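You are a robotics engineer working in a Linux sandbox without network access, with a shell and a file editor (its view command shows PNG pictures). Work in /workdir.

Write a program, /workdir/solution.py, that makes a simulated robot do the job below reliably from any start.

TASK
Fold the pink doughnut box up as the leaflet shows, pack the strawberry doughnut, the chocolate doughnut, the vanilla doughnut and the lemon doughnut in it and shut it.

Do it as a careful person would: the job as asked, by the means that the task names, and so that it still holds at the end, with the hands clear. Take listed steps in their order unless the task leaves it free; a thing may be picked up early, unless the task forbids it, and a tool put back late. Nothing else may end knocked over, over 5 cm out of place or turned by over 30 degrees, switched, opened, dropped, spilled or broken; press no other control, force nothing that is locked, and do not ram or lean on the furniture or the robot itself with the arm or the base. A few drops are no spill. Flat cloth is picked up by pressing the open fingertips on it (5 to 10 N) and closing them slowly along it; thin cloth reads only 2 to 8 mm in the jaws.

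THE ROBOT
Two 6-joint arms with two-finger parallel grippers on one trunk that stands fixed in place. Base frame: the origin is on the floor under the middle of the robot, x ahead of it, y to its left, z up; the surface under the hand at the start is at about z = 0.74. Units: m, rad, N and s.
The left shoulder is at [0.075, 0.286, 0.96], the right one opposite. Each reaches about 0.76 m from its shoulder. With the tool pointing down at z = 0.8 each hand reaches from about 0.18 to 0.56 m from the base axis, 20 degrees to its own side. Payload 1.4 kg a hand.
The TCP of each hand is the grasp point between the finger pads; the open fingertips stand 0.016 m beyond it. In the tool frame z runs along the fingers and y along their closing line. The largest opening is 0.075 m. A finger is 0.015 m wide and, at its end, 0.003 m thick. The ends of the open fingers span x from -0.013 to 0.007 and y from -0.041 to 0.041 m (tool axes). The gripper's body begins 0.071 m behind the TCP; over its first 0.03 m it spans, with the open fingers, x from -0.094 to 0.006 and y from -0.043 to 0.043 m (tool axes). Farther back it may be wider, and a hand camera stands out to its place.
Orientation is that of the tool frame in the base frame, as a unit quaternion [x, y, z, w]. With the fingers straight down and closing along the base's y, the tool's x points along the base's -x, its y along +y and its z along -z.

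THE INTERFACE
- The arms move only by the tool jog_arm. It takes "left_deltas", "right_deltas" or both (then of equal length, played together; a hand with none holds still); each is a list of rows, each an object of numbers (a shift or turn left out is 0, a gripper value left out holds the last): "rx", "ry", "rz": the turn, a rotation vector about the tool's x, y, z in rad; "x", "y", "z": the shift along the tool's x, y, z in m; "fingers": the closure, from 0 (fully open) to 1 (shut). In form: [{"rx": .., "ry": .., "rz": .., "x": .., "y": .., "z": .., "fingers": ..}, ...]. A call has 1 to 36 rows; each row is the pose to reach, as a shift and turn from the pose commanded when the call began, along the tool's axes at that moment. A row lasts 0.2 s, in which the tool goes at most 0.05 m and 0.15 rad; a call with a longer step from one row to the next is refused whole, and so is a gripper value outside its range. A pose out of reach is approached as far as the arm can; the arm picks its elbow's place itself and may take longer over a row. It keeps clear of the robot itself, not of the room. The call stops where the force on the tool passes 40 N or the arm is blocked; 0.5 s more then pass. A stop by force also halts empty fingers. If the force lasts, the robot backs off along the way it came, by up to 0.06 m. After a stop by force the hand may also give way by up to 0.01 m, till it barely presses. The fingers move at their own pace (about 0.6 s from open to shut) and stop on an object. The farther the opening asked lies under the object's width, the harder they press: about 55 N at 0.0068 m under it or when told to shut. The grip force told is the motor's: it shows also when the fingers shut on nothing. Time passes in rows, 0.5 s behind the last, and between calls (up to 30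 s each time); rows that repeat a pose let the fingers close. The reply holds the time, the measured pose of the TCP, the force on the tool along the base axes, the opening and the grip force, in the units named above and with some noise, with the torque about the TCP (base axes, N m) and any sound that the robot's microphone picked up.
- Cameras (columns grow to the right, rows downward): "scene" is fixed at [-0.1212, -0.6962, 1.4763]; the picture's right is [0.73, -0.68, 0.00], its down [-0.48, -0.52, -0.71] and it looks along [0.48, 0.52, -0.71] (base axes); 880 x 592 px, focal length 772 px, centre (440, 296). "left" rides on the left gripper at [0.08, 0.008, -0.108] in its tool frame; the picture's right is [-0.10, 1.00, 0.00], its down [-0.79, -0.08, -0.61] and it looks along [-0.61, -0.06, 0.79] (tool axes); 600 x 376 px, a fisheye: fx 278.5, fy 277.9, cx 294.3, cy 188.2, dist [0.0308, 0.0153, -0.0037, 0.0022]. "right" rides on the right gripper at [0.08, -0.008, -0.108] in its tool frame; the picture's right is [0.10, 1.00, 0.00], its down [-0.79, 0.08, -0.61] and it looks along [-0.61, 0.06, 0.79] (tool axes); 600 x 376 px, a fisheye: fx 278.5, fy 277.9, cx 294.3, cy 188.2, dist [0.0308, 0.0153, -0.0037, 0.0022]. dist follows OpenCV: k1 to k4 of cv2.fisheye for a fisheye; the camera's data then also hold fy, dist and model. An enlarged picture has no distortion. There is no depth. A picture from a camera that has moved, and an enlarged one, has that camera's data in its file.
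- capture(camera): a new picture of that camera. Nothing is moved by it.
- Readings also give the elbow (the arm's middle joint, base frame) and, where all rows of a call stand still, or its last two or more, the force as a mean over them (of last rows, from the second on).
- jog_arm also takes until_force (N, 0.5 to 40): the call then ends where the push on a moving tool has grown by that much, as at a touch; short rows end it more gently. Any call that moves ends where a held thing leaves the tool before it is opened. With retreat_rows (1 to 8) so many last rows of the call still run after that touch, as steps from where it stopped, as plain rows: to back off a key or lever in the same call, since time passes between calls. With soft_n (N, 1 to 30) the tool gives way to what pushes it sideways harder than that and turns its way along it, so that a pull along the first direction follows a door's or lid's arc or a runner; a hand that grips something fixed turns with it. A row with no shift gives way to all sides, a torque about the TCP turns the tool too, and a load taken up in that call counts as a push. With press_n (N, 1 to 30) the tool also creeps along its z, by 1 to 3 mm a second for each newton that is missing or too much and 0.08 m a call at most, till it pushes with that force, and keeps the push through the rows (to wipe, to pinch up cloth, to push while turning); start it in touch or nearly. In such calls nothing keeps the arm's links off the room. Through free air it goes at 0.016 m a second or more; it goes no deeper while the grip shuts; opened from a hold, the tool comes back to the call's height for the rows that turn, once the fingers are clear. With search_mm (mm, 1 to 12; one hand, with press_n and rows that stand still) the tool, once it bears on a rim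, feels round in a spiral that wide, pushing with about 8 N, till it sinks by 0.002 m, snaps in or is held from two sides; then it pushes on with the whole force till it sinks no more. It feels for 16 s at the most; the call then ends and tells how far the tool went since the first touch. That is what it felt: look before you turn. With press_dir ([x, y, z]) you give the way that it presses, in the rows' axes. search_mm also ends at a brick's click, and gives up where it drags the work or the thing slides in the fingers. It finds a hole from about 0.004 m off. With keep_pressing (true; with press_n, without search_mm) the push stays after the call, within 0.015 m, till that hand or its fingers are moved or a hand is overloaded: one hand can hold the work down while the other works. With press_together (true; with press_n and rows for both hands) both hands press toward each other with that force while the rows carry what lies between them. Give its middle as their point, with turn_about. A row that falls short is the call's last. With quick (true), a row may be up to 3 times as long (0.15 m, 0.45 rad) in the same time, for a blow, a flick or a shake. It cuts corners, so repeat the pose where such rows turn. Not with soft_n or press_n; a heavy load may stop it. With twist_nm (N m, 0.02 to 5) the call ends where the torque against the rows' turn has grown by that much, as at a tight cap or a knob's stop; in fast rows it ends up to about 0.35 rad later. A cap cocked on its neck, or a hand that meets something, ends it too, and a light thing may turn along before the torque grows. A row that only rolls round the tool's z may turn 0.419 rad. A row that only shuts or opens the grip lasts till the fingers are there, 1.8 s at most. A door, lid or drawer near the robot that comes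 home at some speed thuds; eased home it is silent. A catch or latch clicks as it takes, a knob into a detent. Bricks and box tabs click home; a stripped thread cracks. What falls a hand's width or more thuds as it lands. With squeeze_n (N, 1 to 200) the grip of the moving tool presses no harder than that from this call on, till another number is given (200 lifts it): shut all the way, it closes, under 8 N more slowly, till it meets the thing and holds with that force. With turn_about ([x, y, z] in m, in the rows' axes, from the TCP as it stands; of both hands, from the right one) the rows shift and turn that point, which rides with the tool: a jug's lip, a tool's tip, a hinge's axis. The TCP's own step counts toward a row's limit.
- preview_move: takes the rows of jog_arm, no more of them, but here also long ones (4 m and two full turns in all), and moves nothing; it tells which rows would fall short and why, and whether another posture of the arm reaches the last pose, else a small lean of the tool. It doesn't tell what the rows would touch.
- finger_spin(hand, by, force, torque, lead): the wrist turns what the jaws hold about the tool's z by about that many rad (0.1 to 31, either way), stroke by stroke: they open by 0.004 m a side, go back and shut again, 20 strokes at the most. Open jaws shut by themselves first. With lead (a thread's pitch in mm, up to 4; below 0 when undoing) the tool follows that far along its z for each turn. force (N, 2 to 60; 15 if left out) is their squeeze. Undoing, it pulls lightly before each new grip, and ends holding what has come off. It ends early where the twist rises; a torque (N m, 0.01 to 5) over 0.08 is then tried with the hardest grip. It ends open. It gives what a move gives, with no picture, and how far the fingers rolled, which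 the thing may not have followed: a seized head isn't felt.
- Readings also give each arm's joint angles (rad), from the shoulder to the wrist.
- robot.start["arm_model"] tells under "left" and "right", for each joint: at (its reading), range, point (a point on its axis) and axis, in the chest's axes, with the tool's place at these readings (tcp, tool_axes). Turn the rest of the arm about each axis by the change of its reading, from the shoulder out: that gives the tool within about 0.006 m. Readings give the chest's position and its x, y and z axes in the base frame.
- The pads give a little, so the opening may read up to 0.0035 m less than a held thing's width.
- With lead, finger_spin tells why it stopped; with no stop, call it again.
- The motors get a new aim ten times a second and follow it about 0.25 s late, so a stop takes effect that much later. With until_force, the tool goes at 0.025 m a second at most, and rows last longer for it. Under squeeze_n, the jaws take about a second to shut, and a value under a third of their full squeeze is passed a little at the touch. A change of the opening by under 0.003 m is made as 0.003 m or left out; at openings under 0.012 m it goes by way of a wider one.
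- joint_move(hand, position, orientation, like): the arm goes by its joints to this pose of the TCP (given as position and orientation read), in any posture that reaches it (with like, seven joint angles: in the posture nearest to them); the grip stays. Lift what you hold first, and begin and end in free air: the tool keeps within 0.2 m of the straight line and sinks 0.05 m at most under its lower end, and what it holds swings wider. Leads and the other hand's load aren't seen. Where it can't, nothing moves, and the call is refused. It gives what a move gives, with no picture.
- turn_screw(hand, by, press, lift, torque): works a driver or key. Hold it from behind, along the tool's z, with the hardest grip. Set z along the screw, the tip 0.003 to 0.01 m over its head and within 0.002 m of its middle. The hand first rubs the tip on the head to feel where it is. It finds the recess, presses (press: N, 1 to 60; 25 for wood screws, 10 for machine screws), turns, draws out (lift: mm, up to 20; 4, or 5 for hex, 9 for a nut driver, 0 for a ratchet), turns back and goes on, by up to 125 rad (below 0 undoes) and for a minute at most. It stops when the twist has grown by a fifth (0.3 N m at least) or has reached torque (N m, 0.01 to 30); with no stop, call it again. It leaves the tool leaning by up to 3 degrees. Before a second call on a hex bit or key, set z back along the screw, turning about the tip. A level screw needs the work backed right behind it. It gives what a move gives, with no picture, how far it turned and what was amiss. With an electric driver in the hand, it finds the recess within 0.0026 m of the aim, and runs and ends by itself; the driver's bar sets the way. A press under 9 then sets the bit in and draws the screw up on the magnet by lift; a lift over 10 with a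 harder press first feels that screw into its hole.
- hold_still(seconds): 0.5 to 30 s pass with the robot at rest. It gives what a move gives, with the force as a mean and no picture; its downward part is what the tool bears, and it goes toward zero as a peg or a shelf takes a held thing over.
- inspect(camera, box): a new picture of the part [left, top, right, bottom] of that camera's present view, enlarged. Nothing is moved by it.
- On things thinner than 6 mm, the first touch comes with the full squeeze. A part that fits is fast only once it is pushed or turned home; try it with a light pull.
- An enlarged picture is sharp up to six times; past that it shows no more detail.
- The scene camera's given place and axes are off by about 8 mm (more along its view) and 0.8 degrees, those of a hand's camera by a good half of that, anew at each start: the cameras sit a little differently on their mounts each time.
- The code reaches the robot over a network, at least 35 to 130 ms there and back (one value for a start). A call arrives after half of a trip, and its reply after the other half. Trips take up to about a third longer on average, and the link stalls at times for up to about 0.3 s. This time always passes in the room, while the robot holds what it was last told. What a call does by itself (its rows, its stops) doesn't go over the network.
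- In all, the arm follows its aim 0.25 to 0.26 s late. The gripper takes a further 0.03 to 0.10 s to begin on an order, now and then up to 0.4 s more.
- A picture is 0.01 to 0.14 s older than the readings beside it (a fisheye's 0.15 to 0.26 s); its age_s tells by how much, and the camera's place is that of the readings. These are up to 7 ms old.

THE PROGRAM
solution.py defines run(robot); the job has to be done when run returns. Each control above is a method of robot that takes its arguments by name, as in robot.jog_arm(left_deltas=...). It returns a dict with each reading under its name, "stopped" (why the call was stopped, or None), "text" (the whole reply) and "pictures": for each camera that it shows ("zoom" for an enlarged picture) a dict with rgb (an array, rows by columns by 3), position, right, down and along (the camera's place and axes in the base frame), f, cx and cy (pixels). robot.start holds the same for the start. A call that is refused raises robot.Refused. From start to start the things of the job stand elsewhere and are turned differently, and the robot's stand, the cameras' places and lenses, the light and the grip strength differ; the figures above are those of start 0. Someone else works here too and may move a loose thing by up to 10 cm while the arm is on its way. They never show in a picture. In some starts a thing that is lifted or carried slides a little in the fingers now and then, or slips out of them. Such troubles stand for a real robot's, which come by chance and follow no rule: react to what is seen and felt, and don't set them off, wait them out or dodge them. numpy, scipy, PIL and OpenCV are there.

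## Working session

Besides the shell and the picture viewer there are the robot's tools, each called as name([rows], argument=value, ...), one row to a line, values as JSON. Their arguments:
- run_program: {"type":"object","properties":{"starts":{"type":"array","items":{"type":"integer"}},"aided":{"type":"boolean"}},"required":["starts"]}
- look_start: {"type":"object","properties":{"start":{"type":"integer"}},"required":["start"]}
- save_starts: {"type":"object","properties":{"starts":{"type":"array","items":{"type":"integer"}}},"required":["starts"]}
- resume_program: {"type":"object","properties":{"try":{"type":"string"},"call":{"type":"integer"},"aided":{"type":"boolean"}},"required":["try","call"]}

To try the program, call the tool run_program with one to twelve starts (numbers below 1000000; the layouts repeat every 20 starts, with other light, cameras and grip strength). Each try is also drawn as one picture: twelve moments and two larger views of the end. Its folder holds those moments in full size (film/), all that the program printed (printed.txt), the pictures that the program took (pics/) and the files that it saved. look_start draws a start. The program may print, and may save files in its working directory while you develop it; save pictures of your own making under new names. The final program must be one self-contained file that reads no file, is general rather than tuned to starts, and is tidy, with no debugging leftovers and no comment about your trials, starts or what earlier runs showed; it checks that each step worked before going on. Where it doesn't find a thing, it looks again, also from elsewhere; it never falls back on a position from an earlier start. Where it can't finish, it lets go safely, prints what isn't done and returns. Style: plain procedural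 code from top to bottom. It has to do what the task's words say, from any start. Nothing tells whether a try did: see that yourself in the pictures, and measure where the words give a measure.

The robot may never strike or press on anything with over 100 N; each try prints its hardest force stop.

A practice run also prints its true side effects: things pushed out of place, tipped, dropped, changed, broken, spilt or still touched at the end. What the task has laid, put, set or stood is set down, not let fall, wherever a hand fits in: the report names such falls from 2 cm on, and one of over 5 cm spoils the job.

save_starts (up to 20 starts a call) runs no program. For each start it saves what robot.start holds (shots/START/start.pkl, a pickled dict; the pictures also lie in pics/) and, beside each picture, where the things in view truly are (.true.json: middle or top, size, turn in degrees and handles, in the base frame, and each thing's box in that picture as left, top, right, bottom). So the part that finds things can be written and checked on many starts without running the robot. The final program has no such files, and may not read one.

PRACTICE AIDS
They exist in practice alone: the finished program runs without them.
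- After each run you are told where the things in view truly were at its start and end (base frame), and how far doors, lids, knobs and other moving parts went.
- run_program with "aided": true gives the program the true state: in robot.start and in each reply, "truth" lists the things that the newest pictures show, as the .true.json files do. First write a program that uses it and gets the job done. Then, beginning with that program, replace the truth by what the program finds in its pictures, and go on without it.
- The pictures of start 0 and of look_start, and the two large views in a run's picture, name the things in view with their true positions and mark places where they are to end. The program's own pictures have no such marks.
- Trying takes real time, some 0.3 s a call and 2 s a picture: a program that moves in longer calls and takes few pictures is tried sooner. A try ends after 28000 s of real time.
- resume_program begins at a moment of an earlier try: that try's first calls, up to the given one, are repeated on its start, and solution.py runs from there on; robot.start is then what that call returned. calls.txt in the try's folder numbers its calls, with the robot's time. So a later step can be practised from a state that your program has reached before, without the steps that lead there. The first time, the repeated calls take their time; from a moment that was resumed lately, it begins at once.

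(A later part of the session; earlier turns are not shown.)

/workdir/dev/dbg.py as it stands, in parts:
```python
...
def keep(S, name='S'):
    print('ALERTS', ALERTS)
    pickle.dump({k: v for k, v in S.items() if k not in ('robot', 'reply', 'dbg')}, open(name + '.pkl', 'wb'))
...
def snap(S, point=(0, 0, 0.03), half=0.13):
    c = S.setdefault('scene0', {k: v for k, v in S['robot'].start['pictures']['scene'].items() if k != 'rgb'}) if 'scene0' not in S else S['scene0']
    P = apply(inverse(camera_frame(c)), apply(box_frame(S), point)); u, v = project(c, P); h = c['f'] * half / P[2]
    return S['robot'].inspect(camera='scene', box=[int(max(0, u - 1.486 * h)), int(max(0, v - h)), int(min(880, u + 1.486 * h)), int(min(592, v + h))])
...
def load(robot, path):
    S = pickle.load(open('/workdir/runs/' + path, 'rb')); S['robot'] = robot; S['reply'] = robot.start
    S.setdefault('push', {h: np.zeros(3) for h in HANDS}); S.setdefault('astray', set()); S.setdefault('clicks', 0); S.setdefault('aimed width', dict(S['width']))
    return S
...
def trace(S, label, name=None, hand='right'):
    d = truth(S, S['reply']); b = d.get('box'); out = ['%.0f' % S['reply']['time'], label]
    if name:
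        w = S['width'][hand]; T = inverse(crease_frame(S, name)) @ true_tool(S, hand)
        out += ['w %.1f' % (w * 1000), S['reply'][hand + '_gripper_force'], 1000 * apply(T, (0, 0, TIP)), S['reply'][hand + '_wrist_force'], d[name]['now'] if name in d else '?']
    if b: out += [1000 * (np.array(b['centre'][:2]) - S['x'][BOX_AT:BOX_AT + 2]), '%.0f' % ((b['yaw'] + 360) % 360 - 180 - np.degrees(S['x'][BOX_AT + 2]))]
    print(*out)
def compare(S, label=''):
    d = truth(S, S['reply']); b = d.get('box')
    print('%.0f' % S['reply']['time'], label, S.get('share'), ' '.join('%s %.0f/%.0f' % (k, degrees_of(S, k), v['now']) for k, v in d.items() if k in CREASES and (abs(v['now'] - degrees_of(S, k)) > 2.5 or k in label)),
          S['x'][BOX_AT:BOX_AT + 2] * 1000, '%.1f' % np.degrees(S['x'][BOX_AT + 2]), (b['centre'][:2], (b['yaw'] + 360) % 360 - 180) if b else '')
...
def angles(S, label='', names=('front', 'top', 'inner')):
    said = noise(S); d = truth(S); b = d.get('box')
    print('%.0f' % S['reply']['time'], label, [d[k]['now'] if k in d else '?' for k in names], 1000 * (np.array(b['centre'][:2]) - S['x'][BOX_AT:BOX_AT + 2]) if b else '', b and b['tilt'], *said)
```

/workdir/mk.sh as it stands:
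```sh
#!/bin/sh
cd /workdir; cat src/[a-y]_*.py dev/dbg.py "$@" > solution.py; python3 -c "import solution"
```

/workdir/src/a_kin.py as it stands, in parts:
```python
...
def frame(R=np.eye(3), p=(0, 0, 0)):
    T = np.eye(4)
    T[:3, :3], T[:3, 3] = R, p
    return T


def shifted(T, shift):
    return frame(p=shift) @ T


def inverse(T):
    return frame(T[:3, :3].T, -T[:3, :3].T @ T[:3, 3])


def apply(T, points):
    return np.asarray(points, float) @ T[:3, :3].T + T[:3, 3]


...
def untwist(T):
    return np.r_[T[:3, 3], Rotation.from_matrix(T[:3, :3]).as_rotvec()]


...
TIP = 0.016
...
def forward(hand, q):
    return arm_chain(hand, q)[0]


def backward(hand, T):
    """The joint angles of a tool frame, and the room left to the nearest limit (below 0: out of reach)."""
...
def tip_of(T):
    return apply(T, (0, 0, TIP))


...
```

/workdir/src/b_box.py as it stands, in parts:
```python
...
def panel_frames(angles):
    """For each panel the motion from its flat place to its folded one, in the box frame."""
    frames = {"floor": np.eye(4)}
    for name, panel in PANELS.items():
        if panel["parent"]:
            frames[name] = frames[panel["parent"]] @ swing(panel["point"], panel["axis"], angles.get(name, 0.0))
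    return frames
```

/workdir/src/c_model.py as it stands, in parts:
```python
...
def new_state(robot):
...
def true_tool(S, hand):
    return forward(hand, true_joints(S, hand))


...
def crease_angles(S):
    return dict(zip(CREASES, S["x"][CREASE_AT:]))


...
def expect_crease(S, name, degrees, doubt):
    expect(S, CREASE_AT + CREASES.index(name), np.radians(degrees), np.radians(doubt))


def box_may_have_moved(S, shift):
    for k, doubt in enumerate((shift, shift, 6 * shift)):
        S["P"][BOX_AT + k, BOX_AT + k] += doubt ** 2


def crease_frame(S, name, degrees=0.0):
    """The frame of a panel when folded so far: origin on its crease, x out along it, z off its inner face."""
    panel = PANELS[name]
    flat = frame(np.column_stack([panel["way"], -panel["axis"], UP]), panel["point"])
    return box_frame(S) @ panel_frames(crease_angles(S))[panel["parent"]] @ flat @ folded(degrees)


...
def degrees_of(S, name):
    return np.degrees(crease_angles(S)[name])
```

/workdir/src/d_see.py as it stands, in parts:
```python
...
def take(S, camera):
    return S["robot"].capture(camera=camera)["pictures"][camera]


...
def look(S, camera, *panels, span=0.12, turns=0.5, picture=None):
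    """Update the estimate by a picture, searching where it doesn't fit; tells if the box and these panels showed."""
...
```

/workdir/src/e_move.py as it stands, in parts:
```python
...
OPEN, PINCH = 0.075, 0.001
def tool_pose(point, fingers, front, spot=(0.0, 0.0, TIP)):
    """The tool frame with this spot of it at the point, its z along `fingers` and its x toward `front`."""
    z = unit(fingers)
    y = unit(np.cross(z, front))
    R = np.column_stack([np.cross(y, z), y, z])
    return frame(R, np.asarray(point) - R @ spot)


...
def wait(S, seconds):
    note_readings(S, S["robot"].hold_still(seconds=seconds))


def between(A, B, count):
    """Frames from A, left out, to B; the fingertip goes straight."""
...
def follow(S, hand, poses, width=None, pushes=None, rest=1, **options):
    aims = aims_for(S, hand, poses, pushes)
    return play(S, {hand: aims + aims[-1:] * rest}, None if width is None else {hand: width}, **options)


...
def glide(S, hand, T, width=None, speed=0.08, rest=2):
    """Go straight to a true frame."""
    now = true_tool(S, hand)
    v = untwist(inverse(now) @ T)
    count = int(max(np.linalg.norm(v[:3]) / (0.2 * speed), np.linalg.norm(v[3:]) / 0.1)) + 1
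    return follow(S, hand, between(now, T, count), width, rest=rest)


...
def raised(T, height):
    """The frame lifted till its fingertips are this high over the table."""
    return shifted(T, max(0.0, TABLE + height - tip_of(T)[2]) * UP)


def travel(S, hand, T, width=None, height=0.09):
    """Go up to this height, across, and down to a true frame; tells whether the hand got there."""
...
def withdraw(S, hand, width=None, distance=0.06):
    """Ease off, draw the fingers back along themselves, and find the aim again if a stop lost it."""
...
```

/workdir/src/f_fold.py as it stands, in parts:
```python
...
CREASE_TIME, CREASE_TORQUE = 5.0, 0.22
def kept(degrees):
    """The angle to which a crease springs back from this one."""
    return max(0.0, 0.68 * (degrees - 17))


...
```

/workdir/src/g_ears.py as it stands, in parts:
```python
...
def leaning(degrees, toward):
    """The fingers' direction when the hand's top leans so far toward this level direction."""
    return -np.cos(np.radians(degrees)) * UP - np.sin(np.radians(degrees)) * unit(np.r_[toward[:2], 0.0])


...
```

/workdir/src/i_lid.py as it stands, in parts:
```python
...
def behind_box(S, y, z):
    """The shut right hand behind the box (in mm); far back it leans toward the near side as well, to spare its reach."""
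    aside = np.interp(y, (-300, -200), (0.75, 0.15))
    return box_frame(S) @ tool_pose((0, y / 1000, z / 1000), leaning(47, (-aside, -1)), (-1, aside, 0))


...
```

```bash
cd /workdir && cat >> src/i_lid.py <<'E'


def lid_top(S):
    """How high over the table the fingertips pass clear of the lid and its flap."""
    F = panel_frames(crease_angles(S))
    return max(apply(F[name], (0, y, 0))[2] for name, y in (("lid", -0.327), ("flap", -0.366))) + 0.025


def wing_grip(S, name, side, slant, degrees, above=0.0):
    """Jaws on a wing's faces from above, the hand's top slanted out past its free edge; side is as for an ear."""
    F = crease_frame(S, name, degrees)
    up, a = np.sign(F[2, 1]), np.radians(slant)
    return F @ tool_pose((0.03, up * (0.058 + above), 0), (-np.sin(a), -up * np.cos(a), 0), (side, 0, 0), (-0.003, 0, TIP))


def plan_roll(S, name):
    """The grip that turns a wing farthest from where it stands: side, slant, first and last angle."""
    now, plans = degrees_of(S, name), []
    for side, slant, most in ((1, 20, 135), (1, 30, 148), (1, 42, 156), (-1, -10, 60), (-1, 0, 125), (-1, 12, 146),
                              (-1, 20, 153), (-1, 28, 156)):
        turns = np.linspace(now, most, 20)
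        fits = [backward("right", wing_grip(S, name, side, slant, d))[1] > 0.04 for d in turns]
        first = int(np.argmax(fits))
        if fits[first] and turns[first] < now + 32:
            last = turns[first + np.argmin(fits[first:] + [False]) - 1]
            plans.append((last - 0.2 * (turns[first] - now), side, slant, turns[first], last))
    return max(plans)[1:] if plans else None


def roll_wing(S, name):
    """Take a wing from above, turn it as far inward as the wrist goes, let its crease set, and let go."""
    plan = plan_roll(S, name)
    print(name, np.round(plan))  #dev
    if plan is None:
        return False
    side, slant, first, last = plan
    now = degrees_of(S, name)
    width = 0.034 + 0.0004 * (first - now)
    travel(S, "right", wing_grip(S, name, side, slant, first, 0.06), width, height=lid_top(S))
    for crease, doubt in (("back", 3), ("lid", 5), (name, 6)):
        expect_crease(S, crease, degrees_of(S, crease), doubt)
    box_may_have_moved(S, 0.002)
    seen = look(S, "right")
    compare(S, name + ' lid')  #dev
    if not seen or abs(degrees_of(S, name) - now) > 15:
        return seen
    now = degrees_of(S, name)
    T = wing_grip(S, name, side, slant, first)
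    short = shifted(T, tip_of(wing_grip(S, name, side, slant, (now + first) / 2)) - tip_of(T))
    if not (glide(S, "right", short @ frame(p=(0, 0, -0.035)), rest=0) and glide(S, "right", short, rest=1)
            and follow(S, "right", between(short, T, 4), np.linspace(width, PINCH, 5)[1:], rest=2)):
        return withdraw(S, "right")
    trace(S, 'gripped', name)  #dev
    if S["width"]["right"] > 0.0012:
        turns = np.linspace(first, last, int((last - first) / 7) + 2)
        if follow(S, "right", [wing_grip(S, name, side, slant, d) for d in turns]):
            wait(S, CREASE_TIME)
            trace(S, 'rolled', name); print(S['reply']['right_torque'], 1000 * (S['aim']['right'] - S['q']['right']), S['way']['right']); take(S, 'right')  #dev
            back = max(first, kept(last))
            follow(S, "right", [wing_grip(S, name, side, slant, d) for d in np.linspace(last, back, 9)], rest=0)
        expect_crease(S, name, kept(last), 8)
    T = true_tool(S, "right")
    follow(S, "right", [T] * 2 + [T @ frame(p=(0, 0, -d)) for d in (0.01, 0.025, 0.045)], (0.015, 0.03), rest=0)
    return True
E
cat > dev/exp29.py <<'E'
def run(robot):
    S = load(robot, '045_start2/S.pkl')
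    expect_crease(S, 'back', 40, 3); expect_crease(S, 'lid', 26, 4)
    travel(S, 'right', raised(behind_box(S, -270, 70), 0.2), height=0.1)
    for name in ('near wing', 'far wing'):
        for _ in range(2):
            roll_wing(S, name)
    travel(S, 'right', raised(true_tool(S, 'right'), lid_top(S) + 0.02))
    look(S, 'right'); compare(S, 'near wing far wing lid back'); angles(S, '', ('near wing', 'far wing', 'lid', 'back')); snap(S, (0, -0.15, 0.1), 0.2)
    keep(S)
E
./mk.sh dev/exp29.py; tail -1 runs/045_start2/calls.txt
```

```text
290 511.1 s capture
```

resume_program(try="045_start2", call=290, aided=true)

```text
start 2: the program ran to its end; ended at 584 s after 36 calls; force stops 0; side effects: doughnut box is still touched; doughnut box front is still touched; doughnut box inner is still touched; picture: runs/046_start2/film.png
truly, at the start (base frame, m): pink doughnut box middle [0.439, -0.141, 0.741], turned 176.0 degrees; strawberry doughnut middle [0.399, 0.247, 0.755], turned 175.0 degrees; pink doughnut box inside top [0.439, -0.143, 0.743], turned 176.0 degrees; chocolate doughnut middle [0.392, 0.162, 0.755], turned -114.0 degrees; vanilla doughnut middle [0.484, 0.241, 0.754], turned -44.0 degrees; lemon doughnut middle [0.477, 0.156, 0.755], turned 25.0 degrees; pink doughnut box right side middle [0.324, -0.133, 0.741], turned to 0.0 degrees (shut 90.0, open 0.0); doughnut tray middle [0.438, 0.201, 0.745], turned -94.0 degrees; pink doughnut box right front ear middle [0.333, -0.01, 0.741], turned to -0.0 degrees (shut 90.0, open 0.0); pink doughnut box right back ear middle [0.315, -0.252, 0.741], turned to 0.0 degrees (shut 90.0, open 0.0); pink doughnut box inner wall middle [0.452, 0.034, 0.741], turned to 0.0 degrees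 (shut 90.0, open 0.0); pink doughnut box front wall middle [0.448, -0.021, 0.741], turned to -0.0 degrees (shut 90.0, open 0.0); pink doughnut box wall top middle [0.45, 0.007, 0.741], turned to 0.0 degrees (shut 90.0, open 0.0); pink doughnut box back wall middle [0.43, -0.261, 0.741], turned to 0.0 degrees (shut 90.0, open 0.0); pink doughnut box left side middle [0.555, -0.149, 0.741], turned to 0.0 degrees (shut 90.0, open 0.0); pink doughnut box right lid wing middle [0.316, -0.372, 0.741], turned to 0.0 degrees (shut 90.0, open 0.0)
truly, at the end (base frame, m): pink doughnut box middle [0.343, -0.133, 0.741], turned 180.0 degrees; strawberry doughnut middle [0.399, 0.247, 0.755], turned 175.0 degrees; pink doughnut box inside top [0.343, -0.135, 0.743], turned 180.0 degrees; chocolate doughnut middle [0.392, 0.162, 0.755], turned -114.0 degrees; vanilla doughnut middle [0.484, 0.241, 0.754], turned -44.0 degrees; lemon doughnut middle [0.477, 0.156, 0.755], turned 25.0 degrees; pink doughnut box front wall middle [0.344, -0.037, 0.766], turned to 90.5 degrees (shut 90.0, open 0.0); pink doughnut box inner wall middle [0.344, -0.044, 0.767], turned to 101.3 degrees (shut 90.0, open 0.0); pink doughnut box wall top middle [0.344, -0.041, 0.79], turned to 79.2 degrees (shut 90.0, open 0.0); pink doughnut box right front ear middle [0.281, -0.04, 0.766], turned to 90.0 degrees (shut 90.0, open 0.0); pink doughnut box left side middle [0.435, -0.134, 0.766], turned to 88.8 degrees (shut 90.0, open 0.0); pink doughnut box right side middle [0.251, -0.133, 0.766], turned to 88.8 degrees (shut 90.0, open 0.0); pink doughnut box lid flap middle [0.343, -0.372, 0.944], turned to -1.4 degrees (shut 90.0, open 0.0); pink doughnut box left lid wing middle [0.43, -0.301,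 0.86], turned to 89.9 degrees (shut 90.0, open 0.0); pink doughnut box left back ear middle [0.408, -0.227, 0.766], turned to 90.0 degrees (shut 90.0, open 0.0); pink doughnut box lid middle [0.343, -0.316, 0.848], turned to 25.2 degrees (shut 90.0, open 0.0)
truly, parts that move: pink doughnut box right side turns from 90 (shut) to 0 (open) degrees: 0 at the start, 0 to 88.8 on the way, 88.8 at the end; pink doughnut box right front ear turns from 90 (shut) to 0 (open) degrees: -0 at the start, -0 to 90 on the way, 90 at the end; pink doughnut box right back ear turns from 90 (shut) to 0 (open) degrees: 0 at the start, 0 to 90 on the way, 89.8 at the end; pink doughnut box inner wall turns from 90 (shut) to 0 (open) degrees: 0 at the start, 0 to 101.3 on the way, 101.3 at the end; pink doughnut box front wall turns from 90 (shut) to 0 (open) degrees: -0 at the start, -0 to 90.5 on the way, 90.5 at the end; pink doughnut box wall top turns from 90 (shut) to 0 (open) degrees: 0 at the start, 0 to 79.8 on the way, 79.2 at the end; pink doughnut box back wall turns from 90 (shut) to 0 (open) degrees: 0 at the start, 0 to 90.5 on the way, 90.5 at the end; pink doughnut box left side turns from 90 (shut) to 0 (open) degrees: 0 at the start, 0 to 88.8 on the way, 88.8 at the end
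near wing [  1.  20.   1. 128.]
517 near wing lid search 0.43 flap 3/0 near wing 1/1 lid 26/26 [ 342.6 -137.5] -0.9 ([0.342, -0.13], -1.0)
near wing [  1.  20.   1. 128.]
521 near wing lid near 0.66 front 96/90 near wing 0/1 near side 92/89 lid 24/26 [ 344.9 -137.9] -1.1 ([0.342, -0.13], -1.0)
526 gripped w 2.0 51.7 [32.8 58.3  0.5] [1.7, -2.8, 1.3] 0.9 [-2.9  7.9] 0
TEXT ["rightm can: row 2 (row 2: the arm would meet the robot's body; short by 0.004 m and 0.087 rad)"]
far wing [ -1.   0.   0. 105.]
536 far wing lid near 0.69 front 95/90 far wing -0/1 near side 92/89 lid 28/27 [ 347.7 -136.5] -1.0 ([0.342, -0.13], -1.0)
540 gripped w 2.0 50.8 [ 29.8 -60.4   1.1] [0.8, 0.5, 2.0] 0.1 [-5.7  6.5] -0
550 rolled w 2.1 50.6 [ -7.8 -58.2  29.9] [3.5, -0.8, 2.0] 104.0 [-5.7  6.5] -0
[0.07, 0.25, -0.08] [ -3.5 -13.1   3.2 -10.4  -7.3  19.9] [-1.  -1.   1.  -1.   0.8  1. ]
far wing [  1.  42.  80. 156.]
562 far wing lid near 0.80 front 95/90 near side 92/89 far wing 61/60 lid 23/26 [ 346.8 -136.6] -0.5 ([0.342, -0.131], -1.0)
567 gripped w 2.1 50.4 [  9.8 -55.1  31.1] [6.2, -0.6, 1.2] 79.4 [-2.8  4.6] 1
576 rolled w 2.1 51.4 [-32.3 -56.   11.5] [2.5, -1.1, 0.2] 153.1 [-3.8  3.6] 1
[0.05, 0.13, -0.2] [ -1.2  -7.1   2.4 -17.5  22.1  23.8] [-1. -1.  1. -1.  1.  1.]
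583 near wing far wing lid back near 0.71 front 95/90 near side 92/89 far wing 91/90 [ 347.1 -138.3] -0.3 ([0.343, -0.133], 0.0)
583  ['?', 89.9, 25.2, '?'] [-4.1  5.3] 0
ALERTS ['527 short']
```

```bash
cd /workdir
cat > dev/exp30.py <<'E'
def run(robot):
    S = new_state(robot); rng = np.random.default_rng(1); out = []
    travel(S, 'left', forward('left', np.array([0.5, 0.1, 1.5, 1.4, 0, 0])))
    travel(S, 'right', tool_pose((0.34, -0.3, 0.93), (0, 0, -1), (-0.3, -1, 0)))
    back = inverse(forward('right', S['aim']['right']))
    while len(out) < 500:
        az, lz = rng.uniform(0, 2 * np.pi, 2)
        T = tool_pose((rng.uniform(0.18, 0.3), rng.uniform(-0.45, -0.18), rng.uniform(0.76, 0.95)), leaning(rng.uniform(0, 45), (np.cos(lz), np.sin(lz))), (np.cos(az), np.sin(az), 0))
        q, room = backward('right', T)
        if room < 0.1: continue
        qs = np.linspace(S['aim']['right'], q, 5)[1:]
        r = robot.preview_move(right_deltas=[dict(zip(("x", "y", "z", "rx", "ry", "rz"), untwist(back @ forward('right', v)).tolist())) for v in qs])
        out.append((q, r['text']))
    pickle.dump(out, open('probe.pkl', 'wb'))
E
./mk.sh dev/exp30.py
```

```text
(no output)
```

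run_program(starts=[2], aided=true)

```text
start 2: the program ran to its end; ended at 71 s after 502 calls; force stops 0; side effects: none; picture: runs/047_start2/film.png
truly, at the start (base frame, m): pink doughnut box middle [0.439, -0.141, 0.741], turned 176.0 degrees; strawberry doughnut middle [0.399, 0.247, 0.755], turned 175.0 degrees; pink doughnut box inside top [0.439, -0.143, 0.743], turned 176.0 degrees; chocolate doughnut middle [0.392, 0.162, 0.755], turned -114.0 degrees; vanilla doughnut middle [0.484, 0.241, 0.754], turned -44.0 degrees; lemon doughnut middle [0.477, 0.156, 0.755], turned 25.0 degrees; pink doughnut box right side middle [0.324, -0.133, 0.741], turned to 0.0 degrees (shut 90.0, open 0.0); doughnut tray middle [0.438, 0.201, 0.745], turned -94.0 degrees; pink doughnut box right front ear middle [0.333, -0.01, 0.741], turned to -0.0 degrees (shut 90.0, open 0.0); pink doughnut box right back ear middle [0.315, -0.252, 0.741], turned to 0.0 degrees (shut 90.0, open 0.0); pink doughnut box inner wall middle [0.452, 0.034, 0.741], turned to 0.0 degrees (shut 90.0, open 0.0); pink doughnut box front wall middle [0.448, -0.021, 0.741], turned to -0.0 degrees (shut 90.0, open 0.0); pink doughnut box wall top middle [0.45, 0.007, 0.741], turned to 0.0 degrees (shut 90.0, open 0.0); pink doughnut box back wall middle [0.43, -0.261, 0.741], turned to 0.0 degrees (shut 90.0, open 0.0); pink doughnut box left side middle [0.555, -0.149, 0.741], turned to 0.0 degrees (shut 90.0, open 0.0); pink doughnut box right lid wing middle [0.316, -0.372, 0.741], turned to 0.0 degrees (shut 90.0, open 0.0)
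truly, at the end (base frame, m): pink doughnut box middle [0.439, -0.141, 0.741], turned 176.0 degrees; strawberry doughnut middle [0.399, 0.247, 0.755], turned 175.0 degrees; pink doughnut box inside top [0.439, -0.143, 0.743], turned 176.0 degrees; chocolate doughnut middle [0.392, 0.162, 0.755], turned -114.0 degrees; vanilla doughnut middle [0.484, 0.241, 0.754], turned -44.0 degrees; lemon doughnut middle [0.477, 0.156, 0.755], turned 25.0 degrees; pink doughnut box right back ear middle [0.315, -0.252, 0.741], turned to 0.0 degrees (shut 90.0, open 0.0); pink doughnut box right lid wing middle [0.316, -0.372, 0.741], turned to 0.0 degrees (shut 90.0, open 0.0); pink doughnut box back wall middle [0.43, -0.261, 0.741], turned to 0.0 degrees (shut 90.0, open 0.0); pink doughnut box lid middle [0.422, -0.377, 0.741], turned to 0.0 degrees (shut 90.0, open 0.0); pink doughnut box right side middle [0.324, -0.133, 0.741], turned to 0.0 degrees (shut 90.0, open 0.0); pink doughnut box lid flap middle [0.414, -0.487, 0.741], turned to -0.0 degrees (shut 90.0, open 0.0); pink doughnut box left lid wing middle [0.527, -0.388, 0.741], turned to 0.0 degrees (shut 90.0, open 0.0); pink doughnut box left back ear middle [0.546, -0.269, 0.741], turned to 0.0 degrees (shut 90.0, open 0.0); pink doughnut box left side middle [0.555, -0.149, 0.741], turned to 0.0 degrees (shut 90.0, open 0.0); pink doughnut box right front ear middle [0.333, -0.01, 0.741], turned to -0.0 degrees (shut 90.0, open 0.0)
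truly, parts that move: pink doughnut box right side turns from 90 (shut) to 0 (open) degrees: 0 at the start, 0 to 0 on the way, 0 at the end; pink doughnut box right front ear turns from 90 (shut) to 0 (open) degrees: -0 at the start, -0 to -0 on the way, -0 at the end; pink doughnut box right back ear turns from 90 (shut) to 0 (open) degrees: 0 at the start, 0 to 0 on the way, 0 at the end; pink doughnut box inner wall turns from 90 (shut) to 0 (open) degrees: 0 at the start, 0 to 0 on the way, 0 at the end; pink doughnut box front wall turns from 90 (shut) to 0 (open) degrees: -0 at the start, -0 to -0 on the way, -0 at the end; pink doughnut box wall top turns from 90 (shut) to 0 (open) degrees: 0 at the start, 0 to 0 on the way, 0 at the end; pink doughnut box back wall turns from 90 (shut) to 0 (open) degrees: 0 at the start, 0 to 0 on the way, 0 at the end; pink doughnut box left side turns from 90 (shut) to 0 (open) degrees: 0 at the start, 0 to 0 on the way, 0 at the end
```

```bash
cd /workdir; ls; wc -l src/*.py dev/*.py; ls runs | tail -5
```

```text
a.py
dev
mk.sh
pics
runs
shots
solution.py
src
start0
   144 src/a_kin.py
    53 src/b_box.py
   130 src/c_model.py
   285 src/d_see.py
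   218 src/e_move.py
   178 src/f_fold.py
    55 src/g_ears.py
    99 src/h_front.py
   112 src/i_lid.py
    36 dev/cal1.py
    35 dev/cal2.py
    18 dev/cal3.py
     5 dev/cal4.py
    27 dev/cal5.py
    18 dev/cal6.py
   135 dev/dbg.py
    17 dev/exp1.py
    22 dev/exp10.py
    19 dev/exp11.py
    33 dev/exp12.py
    29 dev/exp13.py
    48 dev/exp14.py
    10 dev/exp15.py
    22 dev/exp16.py
     5 dev/exp17.py
     5 dev/exp18.py
    16 dev/exp19.py
    30 dev/exp2.py
    13 dev/exp20.py
    19 dev/exp21.py
    19 dev/exp22.py
    14 dev/exp23.py
    15 dev/exp24.py
     6 dev/exp25.py
    21 dev/exp26.py
    12 dev/exp27.py
     9 dev/exp28.py
    10 dev/exp29.py
    28 dev/exp3.py
    14 dev/exp30.py
    23 dev/exp4.py
    24 dev/exp5.py
    29 dev/exp6.py
    33 dev/exp7.py
    29 dev/exp8.py
    22 dev/exp9.py
    49 dev/exp_cal.py
    64 dev/fit0.py
    49 dev/geo.py
    24 dev/geom0.py
    21 dev/kin0.py
    19 dev/mont.py
    20 dev/off.py
    83 dev/pinch.py
    17 dev/plate.py
    19 dev/rect.py
    12 dev/showlog.py
    13 dev/stiff.py
    12 dev/t3.py
     8 dev/t_fit.py
    13 dev/t_kin.py
    24 dev/tips.py
  2591 total
043_start2
044_start2
045_start2
046_start2
047_start2
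```

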